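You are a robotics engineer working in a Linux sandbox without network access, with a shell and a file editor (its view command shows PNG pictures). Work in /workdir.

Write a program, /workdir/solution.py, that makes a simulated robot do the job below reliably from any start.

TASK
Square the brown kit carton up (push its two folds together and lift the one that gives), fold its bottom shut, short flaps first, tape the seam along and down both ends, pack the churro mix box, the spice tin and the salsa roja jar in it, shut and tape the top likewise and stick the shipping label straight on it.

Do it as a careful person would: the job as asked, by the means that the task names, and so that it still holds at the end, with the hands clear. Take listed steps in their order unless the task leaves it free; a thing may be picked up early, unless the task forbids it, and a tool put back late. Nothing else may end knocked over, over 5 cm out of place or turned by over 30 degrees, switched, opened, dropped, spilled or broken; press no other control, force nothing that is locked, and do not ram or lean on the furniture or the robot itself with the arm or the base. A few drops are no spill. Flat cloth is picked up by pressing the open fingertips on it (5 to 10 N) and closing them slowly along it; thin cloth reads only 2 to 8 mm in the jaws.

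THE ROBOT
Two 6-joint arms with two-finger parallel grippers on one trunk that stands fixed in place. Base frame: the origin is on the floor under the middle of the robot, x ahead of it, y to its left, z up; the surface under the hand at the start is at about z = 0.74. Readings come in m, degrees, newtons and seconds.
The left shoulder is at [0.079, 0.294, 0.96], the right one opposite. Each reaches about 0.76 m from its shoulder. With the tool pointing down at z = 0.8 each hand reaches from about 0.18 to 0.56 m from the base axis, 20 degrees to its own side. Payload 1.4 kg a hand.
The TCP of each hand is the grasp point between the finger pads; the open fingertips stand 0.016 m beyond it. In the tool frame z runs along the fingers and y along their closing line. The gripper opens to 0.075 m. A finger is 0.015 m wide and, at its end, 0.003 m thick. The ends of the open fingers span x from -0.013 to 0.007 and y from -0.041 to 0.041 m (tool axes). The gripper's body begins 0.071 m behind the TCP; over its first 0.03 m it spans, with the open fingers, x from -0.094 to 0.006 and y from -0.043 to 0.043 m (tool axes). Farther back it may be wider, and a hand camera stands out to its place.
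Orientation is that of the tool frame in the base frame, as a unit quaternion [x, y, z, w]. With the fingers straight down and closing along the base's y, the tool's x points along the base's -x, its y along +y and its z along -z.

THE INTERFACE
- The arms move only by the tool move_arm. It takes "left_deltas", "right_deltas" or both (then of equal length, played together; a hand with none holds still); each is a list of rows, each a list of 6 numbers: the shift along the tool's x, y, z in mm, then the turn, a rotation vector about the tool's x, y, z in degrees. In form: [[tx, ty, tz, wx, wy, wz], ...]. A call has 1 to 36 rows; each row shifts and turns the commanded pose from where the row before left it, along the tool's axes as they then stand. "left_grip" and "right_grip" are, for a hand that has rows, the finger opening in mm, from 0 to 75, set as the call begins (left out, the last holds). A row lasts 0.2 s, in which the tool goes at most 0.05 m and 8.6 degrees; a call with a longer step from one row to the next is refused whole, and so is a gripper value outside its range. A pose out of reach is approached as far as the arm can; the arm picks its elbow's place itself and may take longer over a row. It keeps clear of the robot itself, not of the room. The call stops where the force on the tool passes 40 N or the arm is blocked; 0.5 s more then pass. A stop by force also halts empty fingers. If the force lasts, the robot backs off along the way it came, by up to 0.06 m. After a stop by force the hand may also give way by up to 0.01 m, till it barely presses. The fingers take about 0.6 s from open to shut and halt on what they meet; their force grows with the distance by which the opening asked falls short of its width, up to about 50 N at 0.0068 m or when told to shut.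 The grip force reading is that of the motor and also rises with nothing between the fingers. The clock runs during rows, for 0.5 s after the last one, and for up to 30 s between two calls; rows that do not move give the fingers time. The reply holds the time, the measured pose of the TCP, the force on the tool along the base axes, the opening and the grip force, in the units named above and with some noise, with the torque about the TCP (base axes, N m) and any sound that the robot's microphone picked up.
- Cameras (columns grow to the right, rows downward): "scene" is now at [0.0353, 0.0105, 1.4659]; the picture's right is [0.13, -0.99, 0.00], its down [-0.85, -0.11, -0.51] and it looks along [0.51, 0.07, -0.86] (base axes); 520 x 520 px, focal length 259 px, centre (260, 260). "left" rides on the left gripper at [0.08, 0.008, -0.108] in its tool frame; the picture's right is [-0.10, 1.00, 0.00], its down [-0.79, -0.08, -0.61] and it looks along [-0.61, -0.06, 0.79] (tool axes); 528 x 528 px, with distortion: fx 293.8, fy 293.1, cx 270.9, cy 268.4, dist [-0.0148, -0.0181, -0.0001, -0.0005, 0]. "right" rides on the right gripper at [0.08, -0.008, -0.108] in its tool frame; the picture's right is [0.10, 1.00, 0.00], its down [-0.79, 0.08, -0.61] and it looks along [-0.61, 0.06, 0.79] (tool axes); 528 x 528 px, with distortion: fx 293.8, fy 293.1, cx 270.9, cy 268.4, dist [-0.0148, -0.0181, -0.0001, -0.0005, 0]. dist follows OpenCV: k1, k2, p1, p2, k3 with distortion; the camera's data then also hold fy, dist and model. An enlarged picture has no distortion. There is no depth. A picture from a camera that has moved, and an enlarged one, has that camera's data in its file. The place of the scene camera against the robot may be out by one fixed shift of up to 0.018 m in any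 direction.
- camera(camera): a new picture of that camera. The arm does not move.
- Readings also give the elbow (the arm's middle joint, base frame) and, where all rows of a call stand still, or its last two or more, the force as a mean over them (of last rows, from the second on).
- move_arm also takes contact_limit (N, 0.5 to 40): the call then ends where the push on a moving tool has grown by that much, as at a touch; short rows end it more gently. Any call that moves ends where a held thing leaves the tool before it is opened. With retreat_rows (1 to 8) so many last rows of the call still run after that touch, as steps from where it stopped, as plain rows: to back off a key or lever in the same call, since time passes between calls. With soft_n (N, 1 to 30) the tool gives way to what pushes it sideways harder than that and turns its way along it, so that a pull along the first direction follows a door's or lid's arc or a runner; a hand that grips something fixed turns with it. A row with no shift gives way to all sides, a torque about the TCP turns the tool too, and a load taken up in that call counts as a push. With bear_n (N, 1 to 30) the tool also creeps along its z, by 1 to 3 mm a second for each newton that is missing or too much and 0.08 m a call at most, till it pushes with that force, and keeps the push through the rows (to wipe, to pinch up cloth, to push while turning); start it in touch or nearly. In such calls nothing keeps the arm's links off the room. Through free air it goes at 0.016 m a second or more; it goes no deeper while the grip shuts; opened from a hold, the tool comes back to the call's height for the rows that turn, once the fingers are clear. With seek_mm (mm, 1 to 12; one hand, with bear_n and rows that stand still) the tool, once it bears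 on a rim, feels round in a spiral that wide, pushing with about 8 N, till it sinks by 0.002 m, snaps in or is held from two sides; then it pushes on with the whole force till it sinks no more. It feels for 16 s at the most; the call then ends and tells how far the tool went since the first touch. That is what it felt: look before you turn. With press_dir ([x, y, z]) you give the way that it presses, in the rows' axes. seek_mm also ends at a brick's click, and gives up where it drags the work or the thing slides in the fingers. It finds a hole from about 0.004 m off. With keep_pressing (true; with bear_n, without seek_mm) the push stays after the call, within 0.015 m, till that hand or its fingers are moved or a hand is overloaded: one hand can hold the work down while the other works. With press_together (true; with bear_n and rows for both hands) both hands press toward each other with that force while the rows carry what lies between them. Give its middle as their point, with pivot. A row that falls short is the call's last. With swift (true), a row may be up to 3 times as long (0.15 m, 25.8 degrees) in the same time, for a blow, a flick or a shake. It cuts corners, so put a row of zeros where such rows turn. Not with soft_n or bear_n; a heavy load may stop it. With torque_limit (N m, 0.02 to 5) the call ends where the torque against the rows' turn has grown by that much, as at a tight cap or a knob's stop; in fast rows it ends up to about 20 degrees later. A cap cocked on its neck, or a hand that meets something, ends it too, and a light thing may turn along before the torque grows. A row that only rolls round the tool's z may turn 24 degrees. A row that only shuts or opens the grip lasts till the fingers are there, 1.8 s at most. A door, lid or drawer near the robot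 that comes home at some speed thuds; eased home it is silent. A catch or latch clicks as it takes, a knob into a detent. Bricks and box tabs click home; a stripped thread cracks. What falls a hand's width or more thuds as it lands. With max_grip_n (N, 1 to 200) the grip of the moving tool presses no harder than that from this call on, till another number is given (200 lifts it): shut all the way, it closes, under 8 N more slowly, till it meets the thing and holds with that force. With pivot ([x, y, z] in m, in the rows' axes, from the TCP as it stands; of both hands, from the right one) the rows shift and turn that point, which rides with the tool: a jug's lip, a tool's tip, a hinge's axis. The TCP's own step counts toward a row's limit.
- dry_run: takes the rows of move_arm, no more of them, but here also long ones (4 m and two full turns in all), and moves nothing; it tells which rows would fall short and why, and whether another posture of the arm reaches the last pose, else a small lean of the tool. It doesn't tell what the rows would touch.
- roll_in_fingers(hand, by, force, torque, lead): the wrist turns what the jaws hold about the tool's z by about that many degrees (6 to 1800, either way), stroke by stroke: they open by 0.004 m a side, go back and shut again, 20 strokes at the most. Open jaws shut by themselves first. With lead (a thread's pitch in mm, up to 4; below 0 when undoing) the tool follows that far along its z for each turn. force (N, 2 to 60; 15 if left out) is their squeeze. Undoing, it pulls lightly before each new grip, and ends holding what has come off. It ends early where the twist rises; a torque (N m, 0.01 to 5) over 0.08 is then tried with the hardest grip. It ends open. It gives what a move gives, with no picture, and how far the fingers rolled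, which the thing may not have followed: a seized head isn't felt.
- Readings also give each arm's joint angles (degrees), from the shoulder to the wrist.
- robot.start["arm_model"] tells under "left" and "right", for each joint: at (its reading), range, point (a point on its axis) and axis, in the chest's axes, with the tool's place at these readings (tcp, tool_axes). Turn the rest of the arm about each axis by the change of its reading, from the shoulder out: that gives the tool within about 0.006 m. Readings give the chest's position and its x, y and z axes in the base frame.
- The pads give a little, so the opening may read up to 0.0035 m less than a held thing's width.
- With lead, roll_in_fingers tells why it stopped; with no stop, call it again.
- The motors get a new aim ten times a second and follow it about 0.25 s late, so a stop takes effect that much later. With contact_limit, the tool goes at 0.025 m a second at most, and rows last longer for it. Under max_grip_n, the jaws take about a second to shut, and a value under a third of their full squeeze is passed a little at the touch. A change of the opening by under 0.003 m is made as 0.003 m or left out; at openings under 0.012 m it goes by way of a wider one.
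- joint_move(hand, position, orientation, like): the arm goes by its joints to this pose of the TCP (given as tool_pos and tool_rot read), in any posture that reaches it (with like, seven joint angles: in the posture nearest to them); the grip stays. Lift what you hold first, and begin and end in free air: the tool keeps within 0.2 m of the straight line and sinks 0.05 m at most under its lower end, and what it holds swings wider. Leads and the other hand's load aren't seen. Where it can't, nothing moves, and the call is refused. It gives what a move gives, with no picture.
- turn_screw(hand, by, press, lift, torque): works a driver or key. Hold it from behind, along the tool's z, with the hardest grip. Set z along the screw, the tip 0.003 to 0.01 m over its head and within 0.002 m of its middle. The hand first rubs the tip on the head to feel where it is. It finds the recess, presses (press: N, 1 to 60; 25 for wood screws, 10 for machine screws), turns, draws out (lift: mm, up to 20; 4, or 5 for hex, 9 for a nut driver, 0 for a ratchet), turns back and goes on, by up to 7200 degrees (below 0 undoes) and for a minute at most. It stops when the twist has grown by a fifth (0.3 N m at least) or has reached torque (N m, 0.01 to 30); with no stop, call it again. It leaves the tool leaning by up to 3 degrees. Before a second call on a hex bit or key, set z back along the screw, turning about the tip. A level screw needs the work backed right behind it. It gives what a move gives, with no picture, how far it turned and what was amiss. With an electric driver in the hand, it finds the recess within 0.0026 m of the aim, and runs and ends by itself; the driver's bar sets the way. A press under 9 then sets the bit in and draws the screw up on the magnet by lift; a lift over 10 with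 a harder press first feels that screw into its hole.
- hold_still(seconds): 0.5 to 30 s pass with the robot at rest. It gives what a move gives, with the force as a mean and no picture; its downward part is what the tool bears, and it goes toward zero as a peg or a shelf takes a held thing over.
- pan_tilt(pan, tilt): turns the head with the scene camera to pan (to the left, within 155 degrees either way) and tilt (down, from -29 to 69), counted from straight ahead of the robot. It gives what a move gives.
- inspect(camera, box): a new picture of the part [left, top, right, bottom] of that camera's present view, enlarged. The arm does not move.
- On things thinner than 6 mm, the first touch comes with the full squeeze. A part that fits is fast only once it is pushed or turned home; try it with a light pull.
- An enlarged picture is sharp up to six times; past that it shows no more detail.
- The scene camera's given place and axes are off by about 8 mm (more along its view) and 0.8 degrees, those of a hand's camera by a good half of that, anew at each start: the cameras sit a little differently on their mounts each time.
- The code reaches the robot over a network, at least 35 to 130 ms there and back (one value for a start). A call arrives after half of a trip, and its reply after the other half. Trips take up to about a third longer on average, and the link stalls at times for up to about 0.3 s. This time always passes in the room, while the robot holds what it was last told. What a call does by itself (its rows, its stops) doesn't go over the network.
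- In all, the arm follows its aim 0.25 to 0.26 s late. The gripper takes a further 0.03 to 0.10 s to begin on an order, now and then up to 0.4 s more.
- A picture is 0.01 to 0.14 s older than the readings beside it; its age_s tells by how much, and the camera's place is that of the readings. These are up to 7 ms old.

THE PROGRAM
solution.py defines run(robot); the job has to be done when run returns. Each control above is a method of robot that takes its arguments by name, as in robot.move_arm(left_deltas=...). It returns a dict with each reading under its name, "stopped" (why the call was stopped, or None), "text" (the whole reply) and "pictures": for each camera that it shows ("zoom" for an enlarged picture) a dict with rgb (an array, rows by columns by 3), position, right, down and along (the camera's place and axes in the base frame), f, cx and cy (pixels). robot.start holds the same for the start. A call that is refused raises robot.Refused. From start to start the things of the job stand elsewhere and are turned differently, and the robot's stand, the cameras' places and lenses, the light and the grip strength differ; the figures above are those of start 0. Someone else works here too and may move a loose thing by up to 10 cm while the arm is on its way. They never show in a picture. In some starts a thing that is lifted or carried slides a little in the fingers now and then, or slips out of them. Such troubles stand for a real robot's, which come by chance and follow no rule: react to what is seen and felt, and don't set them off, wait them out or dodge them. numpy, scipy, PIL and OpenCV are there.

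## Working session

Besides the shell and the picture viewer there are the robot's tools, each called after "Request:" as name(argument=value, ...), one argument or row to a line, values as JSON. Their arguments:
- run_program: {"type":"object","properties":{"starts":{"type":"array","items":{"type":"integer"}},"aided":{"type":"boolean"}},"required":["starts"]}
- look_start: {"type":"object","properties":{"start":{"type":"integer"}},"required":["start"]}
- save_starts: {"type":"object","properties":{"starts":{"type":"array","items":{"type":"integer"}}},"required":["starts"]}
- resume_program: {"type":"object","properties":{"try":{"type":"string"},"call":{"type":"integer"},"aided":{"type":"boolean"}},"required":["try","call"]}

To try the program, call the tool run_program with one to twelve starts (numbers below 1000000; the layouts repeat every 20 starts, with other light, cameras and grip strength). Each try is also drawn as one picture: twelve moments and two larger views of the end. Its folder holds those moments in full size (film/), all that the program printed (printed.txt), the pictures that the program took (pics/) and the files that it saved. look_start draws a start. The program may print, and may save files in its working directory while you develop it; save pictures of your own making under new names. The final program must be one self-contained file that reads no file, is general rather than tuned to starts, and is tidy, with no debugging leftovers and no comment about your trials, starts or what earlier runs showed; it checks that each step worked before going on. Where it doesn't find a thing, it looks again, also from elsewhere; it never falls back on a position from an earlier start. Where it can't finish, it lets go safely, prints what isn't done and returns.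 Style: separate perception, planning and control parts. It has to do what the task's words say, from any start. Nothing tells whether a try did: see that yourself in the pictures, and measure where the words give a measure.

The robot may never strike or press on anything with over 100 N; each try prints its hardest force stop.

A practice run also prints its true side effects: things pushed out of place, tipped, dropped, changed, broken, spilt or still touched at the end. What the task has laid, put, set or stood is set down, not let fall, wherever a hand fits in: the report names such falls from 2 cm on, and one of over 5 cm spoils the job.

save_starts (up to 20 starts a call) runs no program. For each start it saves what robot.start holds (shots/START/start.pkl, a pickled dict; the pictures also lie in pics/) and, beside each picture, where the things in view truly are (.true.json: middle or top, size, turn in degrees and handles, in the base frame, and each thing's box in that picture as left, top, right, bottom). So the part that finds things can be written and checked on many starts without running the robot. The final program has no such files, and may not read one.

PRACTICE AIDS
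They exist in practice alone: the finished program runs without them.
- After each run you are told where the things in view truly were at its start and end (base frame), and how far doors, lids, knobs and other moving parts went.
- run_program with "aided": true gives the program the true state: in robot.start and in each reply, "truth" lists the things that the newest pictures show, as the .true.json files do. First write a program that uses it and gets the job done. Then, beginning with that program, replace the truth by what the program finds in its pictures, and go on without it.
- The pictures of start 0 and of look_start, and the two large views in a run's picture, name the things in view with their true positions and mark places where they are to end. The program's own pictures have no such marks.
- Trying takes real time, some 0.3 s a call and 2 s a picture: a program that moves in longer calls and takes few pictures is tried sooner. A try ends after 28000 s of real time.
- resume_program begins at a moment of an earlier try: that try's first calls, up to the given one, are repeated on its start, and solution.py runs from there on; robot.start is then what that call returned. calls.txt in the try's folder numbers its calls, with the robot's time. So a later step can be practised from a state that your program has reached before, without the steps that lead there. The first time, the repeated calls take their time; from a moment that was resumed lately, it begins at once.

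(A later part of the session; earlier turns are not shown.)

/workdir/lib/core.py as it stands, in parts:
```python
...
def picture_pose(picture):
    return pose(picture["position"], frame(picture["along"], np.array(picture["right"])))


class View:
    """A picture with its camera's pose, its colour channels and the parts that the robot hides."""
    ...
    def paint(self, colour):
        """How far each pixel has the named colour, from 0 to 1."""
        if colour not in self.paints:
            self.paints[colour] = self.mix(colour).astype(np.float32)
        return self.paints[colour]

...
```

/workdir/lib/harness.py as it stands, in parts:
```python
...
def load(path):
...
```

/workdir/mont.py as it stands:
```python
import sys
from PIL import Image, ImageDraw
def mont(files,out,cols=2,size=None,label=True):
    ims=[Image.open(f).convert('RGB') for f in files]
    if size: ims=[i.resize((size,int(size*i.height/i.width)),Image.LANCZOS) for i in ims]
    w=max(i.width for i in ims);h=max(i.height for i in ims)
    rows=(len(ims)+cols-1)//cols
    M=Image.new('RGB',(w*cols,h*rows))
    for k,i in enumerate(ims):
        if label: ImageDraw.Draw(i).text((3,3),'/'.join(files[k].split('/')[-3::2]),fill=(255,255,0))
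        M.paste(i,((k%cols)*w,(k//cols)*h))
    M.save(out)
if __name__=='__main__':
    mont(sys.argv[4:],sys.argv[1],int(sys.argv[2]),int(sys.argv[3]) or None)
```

```bash
cd /workdir; ./lg 033 42; ./tr 033 start42 . 170; python mont.py m.png 3 520 runs/033_start42/snap_*.png
```

```text
{'churro mix box': '[573 276 -90]' 'spice tin': '[368 295 0]' 'salsa roja jar': '[466 175 -90]' 'tape gun': '[412 -645 30]' 'label': '[605 74 -90]'}
[157 279s] flipped fit 0.29 [394 -67 -80] [2 -0] [-5 14] true [367 -43 -86] [0 0 1 1]
[158 279s] checkpoint flipped
grasp 0.8958712561525926 0.005471584062951836 0.010846355399375139 0.34871284985740897
room [0.008 0.009 0.02 0.022 0.025 0.025 0.025]
[170 303s] churro mix box '[-6 45 26]' 181.0 0 [-24 39 26]
[171 303s] chu fit 0.40 [382 -54 -78] [1 -1] [1 4] true [391 -53 -78] [-1 -0 1 1]
[172 303s] checkpoint chu
grasp 1.387255954158595 0.00987255954158595 0.00987255954158595 1.0
room [0.008 0.009 0.01 0.014 0.025 0.025 0.025]
[184 325s] spice tin '[45 -37 23]' 10.0 0 [40 -40 23]
[185 325s] spi fit 0.56 [383 -55 -79] [-0 -0] [2 1] true [391 -53 -78] [-1 -0 1 1]
[186 325s] checkpoint spi
grasp 1.2022981210742862 0.008022981210742863 0.008022981210742863 1.0
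Traceback most recent call last:
 File "/workdir/lib/harness.py" line 53 in main
 try: bodySPY
 File "solution.py" line 13 in body
 b.packn;t=trn
 File "/workdir/lib/core.py" line 2047 in pack
 raise Failure"missed"
core.Failure: missed
[188 328s] end
148 255s turn_over/turn/travel L lag[-1 3 4] F[-0 -0 2] w50 R lag[2 -0 -1] F[-0 -1 0] w0 | [349 -120 866] -93 90 c88 [90 92 90 94]  
149 257s turn_over/turn/stroke L lag[2 -0 2] F[-7 -1 -1] w50 R lag[0 -2 -0] F[7 1 -2] w0 | [351 -118 867] -94 90 c88 [90 92 90 94]  
150 263s turn_over/turn/stroke L lag[0 0 4] F[-7 -3 2] w50 R lag[1 8 12] F[6 -1 5] w0 | [423 -83 901] -91 177 c88 [90 92 89 94]  
151 264s turn_over/turn/stroke L lag[0 -0 -2] F[2 -1 -1] w50 R lag[-1 -0 -1] F[-2 1 -2] w0 | [422 -80 895] -90 180 c88 [90 92 89 94]  
152 267s turn_over/turn/travel L lag[-0 -3 -2] F[-1 -1 4] w40 R lag[-0 1 -2] F[0 1 -1] w0 | [422 -80 895] -90 180 c88 [90 92 89 94]  
153 269s turn_over/turn/stroke L lag[-0 -1 1] F[-8 1 3] w40 R lag[1 -0 -0] F[9 2 -3] w0 | [423 -80 896] -90 180 c88 [90 91 89 94]  
154 275s turn_over/turn/stroke L lag[1 12 29] F[-8 -2 7] w40 R lag[4 14 23] F[7 -1 6] w0 | [474 -34 780] -84 51 c88 [90 91 89 93]  
155 276s turn_over/turn/stroke L lag[3 -0 0] F[1 -3 1] w40 R lag[-0 0 1] F[-1 -2 0] w0 | [444 -38 792] -86 90 c88 [90 91 90 92]  
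156 279s body/rest/travel R lag[3 -2 -1] F[2 -0 -1] w0 | [444 -38 792] -86 90 c88 [0 0 1 1]  
159 283s pack/take/travel L lag[2 -1 -2] F[-1 -5 -2] w75 | [444 -38 792] -86 90 c88 [0 0 1 1]  
161 284s pack/take/stroke L lag[1 -2 -8] F[2 9 -1] w75 | [444 -38 792] -86 90 c88 [0 0 1 1]  
162 287s pack/take/grip L lag[2 -2 -2] F[-1 -3 0] w52 | [444 -38 792] -86 90 c88 [0 0 1 1]  
163 288s pack/take/stroke L lag[2 3 -1] F[-1 -8 -2] w52 | [444 -38 792] -86 90 c88 [0 0 1 1]  
164 294s body/pack/travel L lag[0 -0 -2] F[6 3 2] w52 | [444 -38 792] -86 90 c88 [0 -0 1 1]  
166 296s body/pack/stroke L lag[-0 3 16] F[-1 -1 0] w51 | [459 -34 792] -80 90 c88 [-1 -0 1 1]  
167 298s body/pack/stroke L lag[0 -1 -0] F[-11 -4 -2] w51 | [459 -34 792] -80 90 c88 [-1 -0 1 1]  
168 299s body/pack/stroke L lag[2 -1 2] F[0 0 -1] w51 | [466 -37 792] -78 90 c88 [-1 -0 1 1]  
169 300s body/pack/grip L lag[2 -0 3] F[-2 -1 -0] w63 | [466 -37 792] -78 90 c88 [-1 -0 1 1]  
170 303s body/pack/stroke L lag[0 1 -6] F[-3 -2 -2] w63 | [466 -37 792] -78 90 c88 [-1 -0 1 1]  
173 306s pack/take/travel L lag[1 3 -1] F[-1 1 2] w75 | [466 -37 792] -78 90 c88 [-1 -0 1 1]  
175 308s pack/take/stroke L lag[0 -1 -1] F[-0 -3 1] w75 | [466 -37 792] -78 90 c88 [-1 -0 1 1]  
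176 310s pack/take/grip L lag[1 -0 -1] F[1 -0 0] w50 | [466 -37 792] -78 90 c88 [-1 -0 1 1]  
177 311s pack/take/stroke L lag[0 -3 -4] F[-0 1 -3] w50 | [466 -37 792] -78 90 c88 [-1 -0 1 1]  
178 316s body/pack/travel L lag[1 3 -0] F[8 6 2] w50 | [466 -37 792] -78 90 c88 [-1 -0 1 1]  
180 318s body/pack/stroke L lag[1 1 1] F[2 1 0] w50 | [466 -37 792] -78 90 c88 [-1 -0 1 1]  
181 319s body/pack/stroke L lag[1 -0 1] F[-7 -7 -1] w50 | [466 -37 792] -78 90 c88 [-1 -0 1 1]  
182 321s body/pack/stroke L lag[0 1 4] F[2 3 0] w50 | [466 -37 792] -78 90 c88 [-1 -0 1 1]  
183 322s body/pack/grip L lag[0 1 4] F[0 -1 0] w61 | [466 -37 792] -78 90 c88 [-1 -0 1 1]  
184 325s body/pack/stroke L lag[1 1 0] F[-7 -5 -3] w61 | [466 -37 792] -78 90 c88 [-1 -0 1 1]  
187 328s pack/take/travel L lag[3 -2 4] F[0 2 0] w75 | [466 -37 792] -78 90 c88 [-1 -0 1 1]  
```

View /workdir/m.png

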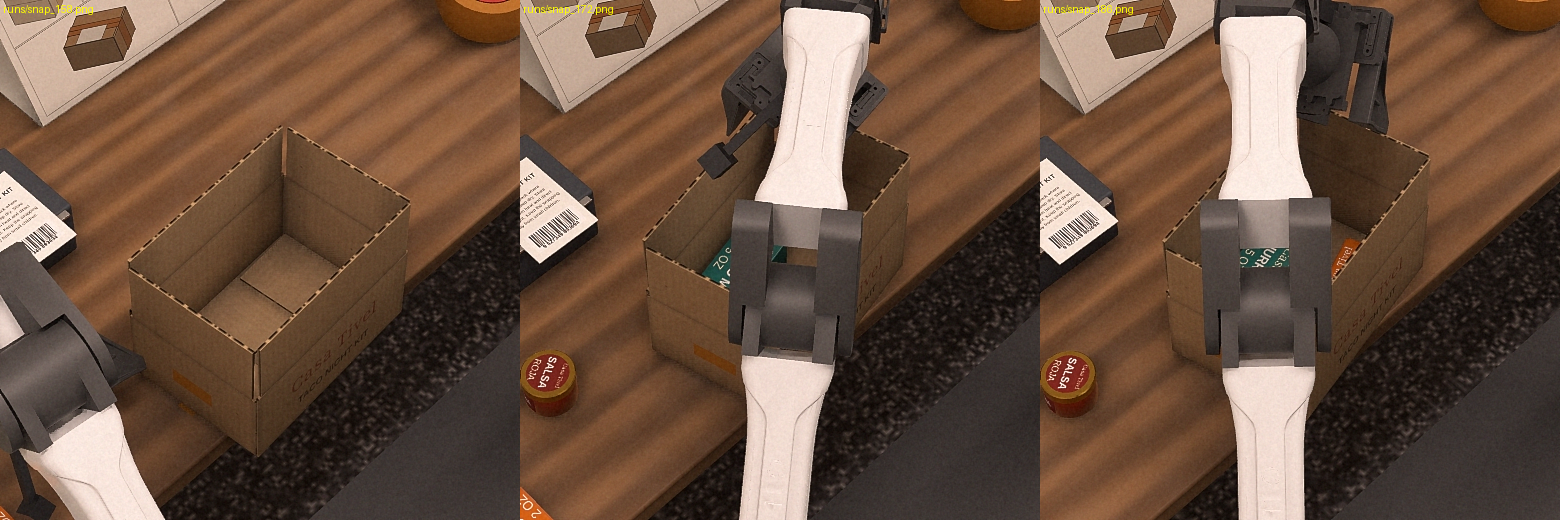

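```bash
cd /workdir && ls runs/033_start42/film runs/033_start42/pics; python mont.py m.png 4 400 $(ls runs/033_start42/film/* | head -4) $(ls runs/033_start42/pics/*left.png)
```

```text
runs/033_start42/film:
00_170s.png
01_179s.png
02_189s.png
03_211s.png
04_223s.png
05_235s.png
06_248s.png
07_263s.png
08_279s.png
09_310s.png
10_328s.png
11_328s.png

runs/033_start42/pics:
181_zoom.json
181_zoom.png
193_zoom.json
193_zoom.png
194_zoom.json
194_zoom.png
196_left.json
196_left.png
202_zoom.json
202_zoom.png
208_zoom.json
208_zoom.png
209_zoom.json
209_zoom.png
211_left.json
211_left.png
217_zoom.json
217_zoom.png
223_zoom.json
223_zoom.png
224_zoom.json
224_zoom.png
227_left.json
227_left.png
```

View /workdir/m.png

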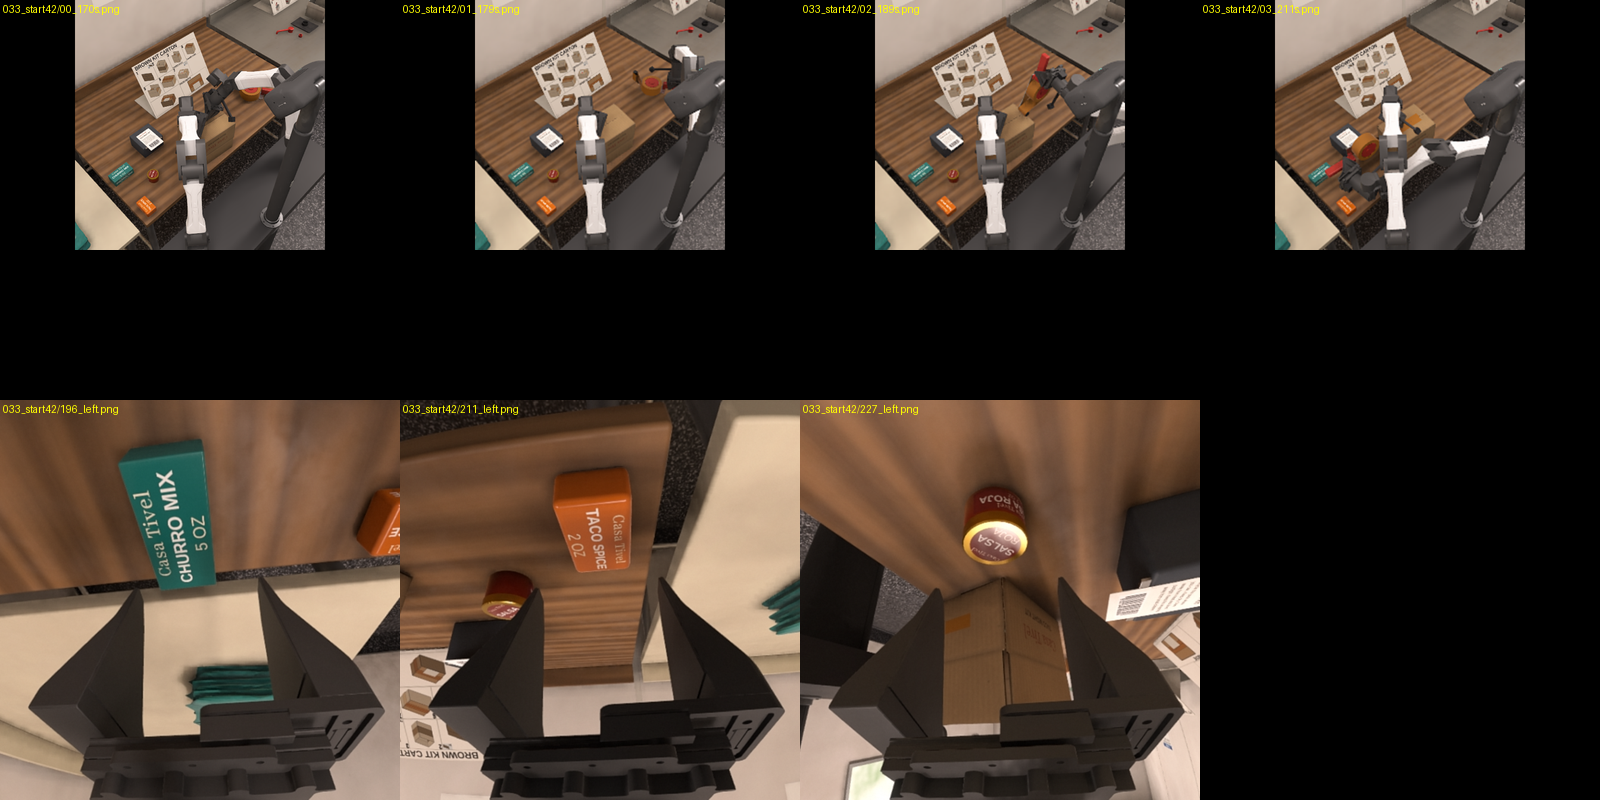

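```bash
cd /workdir && cat runs/033_start42/pics/227_left.json; echo; cat > /tmp/v1.py <<'E'
import sys,json;sys.path.insert(0,'/workdir/lib')
from harness import *
out=[]
for f in ('227_left','211_left','196_left'):
    p=json.load(open(f'/workdir/runs/033_start42/pics/{f}.json'));p['rgb']=cv2.imread(f'/workdir/runs/033_start42/pics/{f}.png')[...,::-1]
    v=View('left',p,picture_pose(p));m=v.paint('teal' if '196' in f else 'warm');out.append(np.vstack([p['rgb'][20:280,130:390,::-1],np.dstack([m*255]*3)[20:280,130:390]]))
cv2.imwrite('/workdir/m.png',cv2.resize(np.hstack(out).astype(np.uint8),None,fx=1.5,fy=1.5))
E
python /tmp/v1.py
```

```text
{"position": [0.5188, 0.3114, 0.911], "right": [0.9323, -0.3466, 0.103], "down": [-0.2436, -0.3918, 0.8872], "along": [-0.2671, -0.8522, -0.4497], "f": 293.8, "cx": 270.9, "cy": 268.4, "fy": 293.1, "dist": [-0.0148, -0.0181, -0.0001, -0.0005, 0], "model": "radial", "age_s": 0.035}
```

View /workdir/m.png

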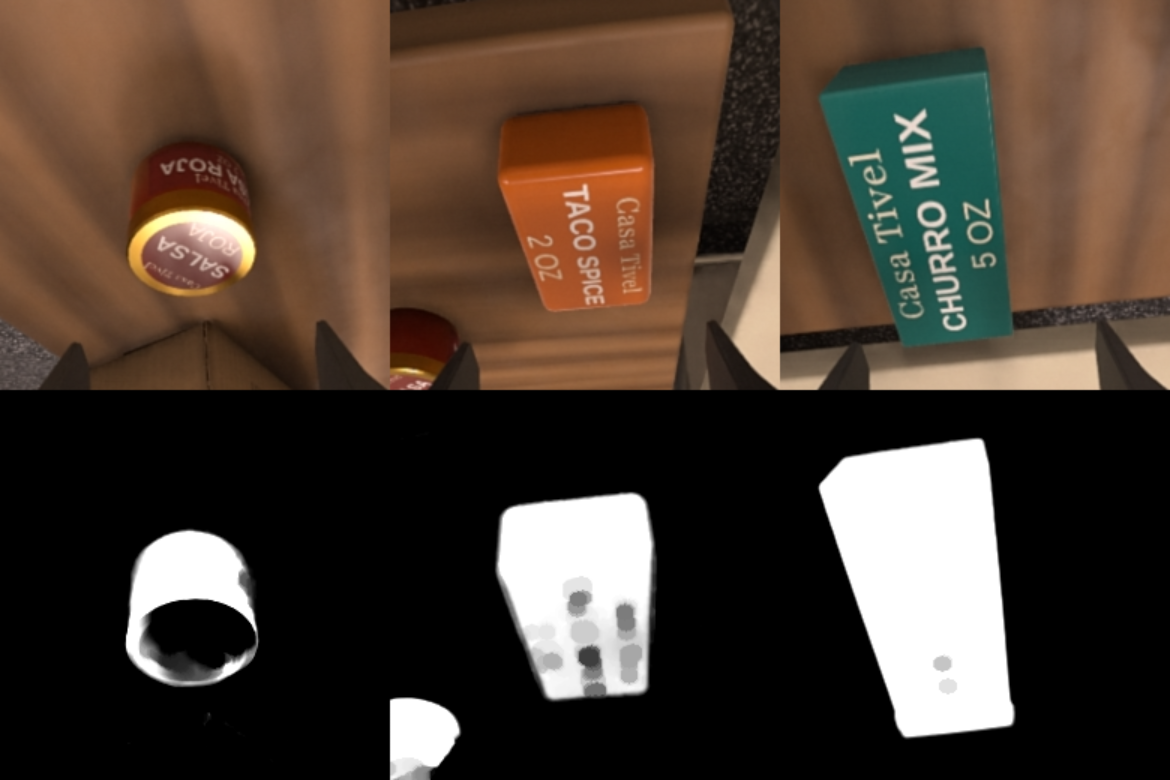

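```bash
cd /workdir && wc -l src/* && ls dev lib
```

```text
   118 src/00_geometry.py
   115 src/10_arm.py
   113 src/20_things.py
   252 src/30_vision.py
   107 src/35_find.py
   114 src/40_calibration.py
   170 src/50_room.py
   113 src/52_handling.py
   290 src/54_carton.py
   113 src/56_packing.py
   238 src/60_rig.py
   133 src/70_bench.py
    60 src/75_roller.py
   233 src/80_job.py
  2169 total
dev:
ba.py
ba2.py
ba3.py
c1.py
c2.py
c3.py
c4.py
c5.py
e1.py
e2.py
e3.py
e4.py
e5.py
e6.py
e7.py
e8.py
k0.py
k1.py
lay.py
layouts.pkl
leaf.pkl
pin.py
pins.pkl
s1.py
tape.py
x1.py
x2.py
x3.py
x4.py
x5.py
x5b.py
x6.py
x7.py

lib:
__pycache__
cam.py
core.py
dv.py
gun.py
harness.py
kin.py
mock.py
mot.py
plan_view.py
rooms.py
sv.py
```

```bash
cd /workdir && cat src/00_geometry* src/10_arm* src/20_things*
```

```text
"""Sets up, packs, tapes and labels the kit carton with two arms.

Lengths are in metres, angles in degrees, poses are 4 x 4 matrices in the base frame.
"""
import heapq
import itertools

import cv2
import numpy as np
from scipy.optimize import least_squares
from scipy.spatial.transform import Rotation

# ======================================================================================
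# Geometry
# ======================================================================================

X, Y, Z = np.eye(3)
CORNERS = np.array(list(itertools.product((-1., 1.), repeat=3)))


class Failure(Exception):
    """A step could not be planned or did not work."""


def unit(v):
    v = np.asarray(v, float)
    return v / np.linalg.norm(v, axis=-1, keepdims=True)


def cos(angle):
    return np.cos(np.radians(angle))


def sin(angle):
    return np.sin(np.radians(angle))


def wrap(angle, period=360):
    return (angle + period / 2) % period - period / 2


def heading(angle):
    return np.array([cos(angle), sin(angle), 0.])


def azimuth(v):
    return np.degrees(np.arctan2(v[1], v[0]))


def turn(vector):
    """Rotation matrix of a rotation vector."""
    return cv2.Rodrigues(np.radians(np.asarray(vector, float)))[0]


def rot(axis, angle):
    return turn(unit(axis) * angle)


def rotation_vector(R):
    return np.degrees(Rotation.from_matrix(R).as_rotvec())


def frame(z, x):
    """Axes with the given z, and x as near to the given one as can be."""
    z = unit(z)
    x = unit(x - z * (x @ z))
    return np.c_[x, np.cross(z, x), z]


def pose(p, R=np.eye(3)):
    T = np.eye(4)
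    T[:3, :3], T[:3, 3] = R, p
    return T


def planar(x, y, yaw, z):
    return pose([x, y, z], rot(Z, yaw))


def inv(T):
    return pose(-T[:3, :3].T @ T[:3, 3], T[:3, :3].T)


def apply(T, points):
    return np.asarray(points, float) @ T[:3, :3].T + T[:3, 3]


def shifted(T, d):
    return pose(T[:3, 3] + d, T[:3, :3])


def backed(T, distance):
    """A tool pose drawn back along its fingers."""
    return shifted(T, -distance * T[:3, 2])


def about(point, axis, angle):
    R = rot(axis, angle)
    return pose(point - R @ point, R)


def placed(R, local, point):
    """The pose with axes R that has its own point `local` at `point`."""
    return pose(point - R @ local, R)


def between(A, B, t):
    R = A[:3, :3] @ turn(t * rotation_vector(A[:3, :3].T @ B[:3, :3]))
    return pose(A[:3, 3] * (1 - t) + B[:3, 3] * t, R)


def gap(A, B):
    """Distance and angle between two poses."""
    return np.linalg.norm(A[:3, 3] - B[:3, 3]), np.linalg.norm(rotation_vector(A[:3, :3].T @ B[:3, :3]))


def apply_all(poses, point):
    return poses[..., :3, :3] @ point + poses[..., :3, 3]


# ======================================================================================
# The arms: kinematics and shape
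# ======================================================================================

HANDS = LEFT, RIGHT = "left", "right"
SIDE = {LEFT: 1, RIGHT: -1}
OTHER = {LEFT: RIGHT, RIGHT: LEFT}
LIMITS = np.array([[-148, 173], [-88, 118], [2, 175], [-88, 88], [2, 178], [-118, 118.]])
STIFFNESS = np.array([80, 80, 80, 10, 10, 10.])  # of the joints, N m / rad
UPPER_ARM, FOREARM, FOREARM_RISE, WRIST, HAND, HAND_OFFSET = .264, .245, .06, .074, .1663, .044
OPEN = .075


def chain(hand, q):
    """Tool pose, joint places and joint axes for joint angles of shape (..., 6)."""
    s = SIDE[hand]
    q1, q2, q3, q4, q5, q6 = np.moveaxis(np.radians(q), -1, 0)[..., None]
    out = np.cos(q1) * X - s * np.sin(q1) * Y
    across = np.cos(q1) * Y + s * np.sin(q1) * X
    base = np.array([.06, .3 * s, .96]) + 0 * out
    shoulder = base + .02 * out
    elbow = shoulder + UPPER_ARM * (np.sin(q2) * out + np.cos(q2) * Z)
    c, d = np.sin(q2 + q3), -np.cos(q2 + q3)
    cuff = elbow + FOREARM * (c * out - d * Z) + FOREARM_RISE * (d * out + c * Z)
    c, d = np.sin(q2 + q3 + q4), -np.cos(q2 + q3 + q4)
    ahead, under = c * out - d * Z, -d * out - c * Z
    wrist = cuff + WRIST * ahead
    z = ahead * np.sin(q5) - s * across * np.cos(q5)
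    x = under * np.cos(q6) - s * np.cross(z, under) * np.sin(q6)
    T = np.zeros(out.shape[:-1] + (4, 4))
    T[..., :3, :] = np.stack([x, np.cross(z, x), z, wrist + HAND * z + HAND_OFFSET * x], -1)
    T[..., 3, 3] = 1
    places = np.stack([base, shoulder, elbow, cuff, wrist, wrist], -2)
    axes = np.stack([-s * Z + 0 * out, across, across, across, -s * under, -s * z], -2)
    return T, places, axes


def forward(hand, q):
    return chain(hand, q)[0]


def inverse(hand, T):
    """Joint angles for tool poses (..., 4, 4) and their margin to the limits (negative: out of reach)."""
    s = SIDE[hand]
    T = np.asarray(T)
    x, z = T[..., :3, 0], T[..., :3, 2]
    w = T[..., :3, 3] - HAND * z - HAND_OFFSET * x - [.06, .3 * s, .96]
    out = unit(w * [1, 1, 0])
    across = np.cross(Z, out)
    pitch = np.arctan2(-z[..., 2], (z * out).sum(-1))
    pitch = np.where(pitch < -1.75, pitch + 2 * np.pi, pitch)
    r = (w * out).sum(-1) - .02 - WRIST * np.cos(pitch)
    h = w[..., 2] + WRIST * np.sin(pitch)
    a, b, d = UPPER_ARM, np.hypot(FOREARM, FOREARM_RISE), np.hypot(r, h)
    bend = np.arccos(np.clip((d * d - a * a - b * b) / (2 * a * b), -1, 1))
    q2 = np.arctan2(r, h) - np.arctan2(b * np.sin(bend), a + b * np.cos(bend))
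    q3 = bend + np.arctan2(FOREARM_RISE, FOREARM)
    under = -np.sin(pitch)[..., None] * out - np.cos(pitch)[..., None] * Z
    q = np.degrees(np.stack([
        -s * np.arctan2(out[..., 1], out[..., 0]), q2, q3, pitch - q2 - q3 + np.pi / 2,
        np.pi / 2 + s * np.arcsin(np.clip((z * across).sum(-1), -1, 1)),
        -s * np.arctan2((x * np.cross(z, under)).sum(-1), (x * under).sum(-1))], -1))
    margin = np.minimum(q - LIMITS[:, 0], LIMITS[:, 1] - q).min(-1)
    return q, np.minimum(margin, np.degrees(bend) - 12 - 1000 * np.maximum(d - a - b, 0))


def jacobian(hand, q, local):
    """How a point of the tool moves with the joints (3 x 6, per radian)."""
    T, places, axes = chain(hand, q)
    return np.cross(axes, apply(T, local) - places).T


def give(hand, q, local, force):
    """The angles by which the soft joints yield when a point of the tool exerts a force."""
    return np.degrees(jacobian(hand, q, local).T @ force / STIFFNESS)


def compliance(hand, q, local):
    """How far a point of the tool gives way to a force (3 x 3, m / N)."""
    J = jacobian(hand, q, local)
    return J / STIFFNESS @ J.T


def fingertip(width=0., finger=0):
    """The end of one finger (1 or -1), or the middle between both (0), in the tool frame."""
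    return np.array([-.002, finger * (width / 2 + .0015), .016])


def finger_edges(width):
    """Points along the edges of both fingers, in the tool frame."""
    return np.array([(x, f * (width / 2 + y), .016 - back) for back in np.arange(0, .066, .002) for f in (-1, 1)
                     for x in (.005, -.008 - 1.3 * back) for y in (0, .003 + .3 * back)])


def hand_balls(width):
    """The hand as balls (x, y, z, radius) in the tool frame."""
    slices = [(.013, .003, (.002, -.005)), (.002, .005, (0, -.01, -.021)),
              (-.012, .007, (-.002, -.014, -.026, -.037)), (-.028, .0105, (-.005, -.022, -.039, -.055)),
              (-.048, .015, (-.01, -.033, -.056, -.079))]
    balls = [(x, f * (width / 2 + r - .001), z, r) for z, r, xs in slices for x in xs for f in (-1, 1)]
    balls += [(x, y, -.085, .021) for x in (-.075, -.044, -.013) for y in (-.024, .024)]
    balls += [(-.044, 0, z, .035) for z in (-.12, -.145, -.17)]
    return np.array(balls + [(.08, 0, -.115, .019)] + [(x, 0, -.12, .011) for x in (.01, .031, .052)])


def arm_balls(hand, q, tool_balls):
    """Middles (..., n, 3) and radii (n) of the balls of an arm and of what rides on its tool."""
    T, places, axes = chain(hand, q)
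    riding = np.einsum("...ij,nj->...ni", T[..., :3, :3], tool_balls[:, :3]) + T[..., None, :3, 3]
    links = [(1, t) for t in (0, .25, .5, .75)] + [(2, t) for t in (0, .2, .4, .6, .8)] + [(3, 0), (3, .5)]
    fixed = np.stack([places[..., k, :] * (1 - t) + places[..., k + 1, :] * t for k, t in links], -2)
    motor = np.stack([places[..., 4, :] + SIDE[hand] * out * axes[..., 4, :] for out in (.04, .072)], -2)
    return np.concatenate([riding, fixed, motor], -2), np.r_[tool_balls[:, 3], [.05] * 9, .042, .04, .038, .038]


# ======================================================================================
# The things of the job
# ======================================================================================

TABLE = .74

# Carton frame: origin in the middle, x along the seam, y toward the top flaps, z toward the back wall.
LENGTH, BREADTH, BOARD, FLAP = .22, .15, .0037, .075
LONG_HINGE, SHORT_HINGE = .0507, .047
END = LENGTH / 2 + BOARD
FLANK = BREADTH / 2 + BOARD
LID = LONG_HINGE + BOARD
WALLS = "front", "right", "back", "left"


def carton_panels(corner=90., folds=None):
    """Outer faces (n, 4, 3) of the four walls, then the flaps; folds maps (end, wall) to a flap's angle."""
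    slant = BREADTH / 2 * np.array([cos(corner), 0, sin(corner)])
    posts = [-LENGTH / 2 * X - slant, LENGTH / 2 * X - slant, LENGTH / 2 * X + slant, -LENGTH / 2 * X + slant]
    walls, flaps = [], []
    for k, wall in enumerate(WALLS):
        along = unit(posts[(k + 1) % 4] - posts[k])
        out = np.cross(Y, along)
        a, b = posts[k], posts[(k + 1) % 4]
        hinge = (SHORT_HINGE if k % 2 else LONG_HINGE) * Y
        walls.append(np.array([a - hinge, b - hinge, b + hinge, a + hinge]) + BOARD * out)
        a, b = a + .0035 * along, b - .0035 * along
        for end in (-1, 1):
            angle = (folds or {}).get((end, wall), 0)
            reach = FLAP * (end * Y * cos(angle) - out * sin(angle))
            face = BOARD * (out * cos(angle) + end * Y * sin(angle))
            flaps.append(np.array([a, b, b + reach, a + reach]) + end * hinge + face)
    return np.array(walls + flaps)


FLAT = 2.  # the corner angle of the carton as it is delivered
LYING, ON_FLAPS, ON_BOTTOM = "lying", "on its open flaps", "on its shut bottom"
SHORT, LONG = ("left", "right"), ("front", "back")


class Carton:
    """The carton on the table. Lying, its place is that of its front wall; standing, end 1 is whichever is up."""

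    def __init__(self, place, stance=LYING, corner=90., short=0., long=0.):
        self.place, self.stance, self.corner = np.array(place, float), stance, corner
        self.short, self.long = np.broadcast_to(short, 2), np.broadcast_to(long, 2)
        self.ground = planar(*place, TABLE)  # x along the seam, to the robot's right
        if stance == LYING:
            self.T = self.ground @ pose(BOARD * Z + BREADTH / 2 * np.array([cos(corner), 0, sin(corner)]))
        else:
            self.T = self.ground @ pose((LID if stance == ON_BOTTOM else LONG_HINGE + FLAP) * Z, rot(X, 90))
        self.lid = planar(*place, self.T[2, 3] + LONG_HINGE)

    def but(self, **changes):
        state = dict(place=self.place, stance=self.stance, corner=self.corner, short=self.short, long=self.long)
        return Carton(**{**state, **changes})

    def faces(self):
        folds = {(1, wall): angle for wall, angle in zip(SHORT + LONG, (*self.short, *self.long))}
        folds.update({(-1, wall): 90 * (self.stance == ON_BOTTOM) for wall in WALLS})
        return apply(self.T, carton_panels(self.corner, folds))


def block(size, middle=(0, 0, 0)):
    """The faces of a box."""
    faces = [(0, 1, 3, 2), (4, 5, 7, 6), (0, 1, 5, 4), (2, 3, 7, 6), (0, 2, 6, 4), (1, 3, 7, 5)]
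    return (CORNERS * size / 2 + middle)[np.array(faces)]


def drum(radius, height, middle=(0, 0, 0), sides=16):
    """An upright cylinder made of rectangles."""
    rim = np.array([radius * heading(360 * k / sides) for k in range(sides)]) + middle
    a, b, up = rim, np.roll(rim, -1, 0), height / 2 * Z
    lid = np.stack([a, b, np.roll(a, sides // 2, 0), np.roll(b, sides // 2, 0)], 1)[:sides // 2] + up
    return np.concatenate([np.stack([a - up, b - up, b + up, a + up], 1), lid])


BOX, TIN, JAR, GUN, LABEL, LEAFLET = "churro mix box", "spice tin", "salsa roja jar", "tape gun", "label", "leaflet"
GOODS = {BOX: np.array([.105, .052, .038]), TIN: np.array([.08, .05, .032]), JAR: np.array([.054, .054, .041])}

# Gun frame: origin in the middle of the handle, x toward the roller, y toward the roll's side.
ROLLER, ROLLER_RADIUS = np.array([.235, -.035, 0]), .012
ROLL, ROLL_RADIUS = np.array([.132, .026, 0]), .055
HUB, HUB_RADIUS = ROLL + .025 * Z, .036  # the red disc in the roll

# Label frame: y along the long side; the end at -y overhangs the feeder.
LABEL_SIZE = np.array([.076, .114, 0])
FEEDER_SIZE, FEEDER_MIDDLE = np.array([.12, .118, .075]), np.array([0, .026, -.0375])

LEAFLET_SIZE, LEAFLET_LEAN = (.42, .3), 15

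# What each thing looks like (faces in its own frame), and the height of that frame when it rests.
SHAPES = {
    BOX: (block(GOODS[BOX] - .0015), TABLE + .019),
    TIN: (block(GOODS[TIN] - [.002, .002, .005]), TABLE + .016),
    JAR: (drum(.0265, .037, .001 * Z), TABLE + .0205),
    GUN: (np.concatenate([block(np.array([.128, .021, .03]), .007 * X), drum(ROLL_RADIUS, .046, ROLL)]), TABLE + .029),
    LABEL: (block(LABEL_SIZE)[4:5], TABLE + .075),
}


def resting(name, x, y, yaw):
    return planar(x, y, yaw, SHAPES[name][1])


def place_of(T):
    return np.array([T[0, 3], T[1, 3], azimuth(T[:3, 0])])


def gripped_width(name):
    return (.022 if name == GUN else GOODS[name][1]) - .001
```

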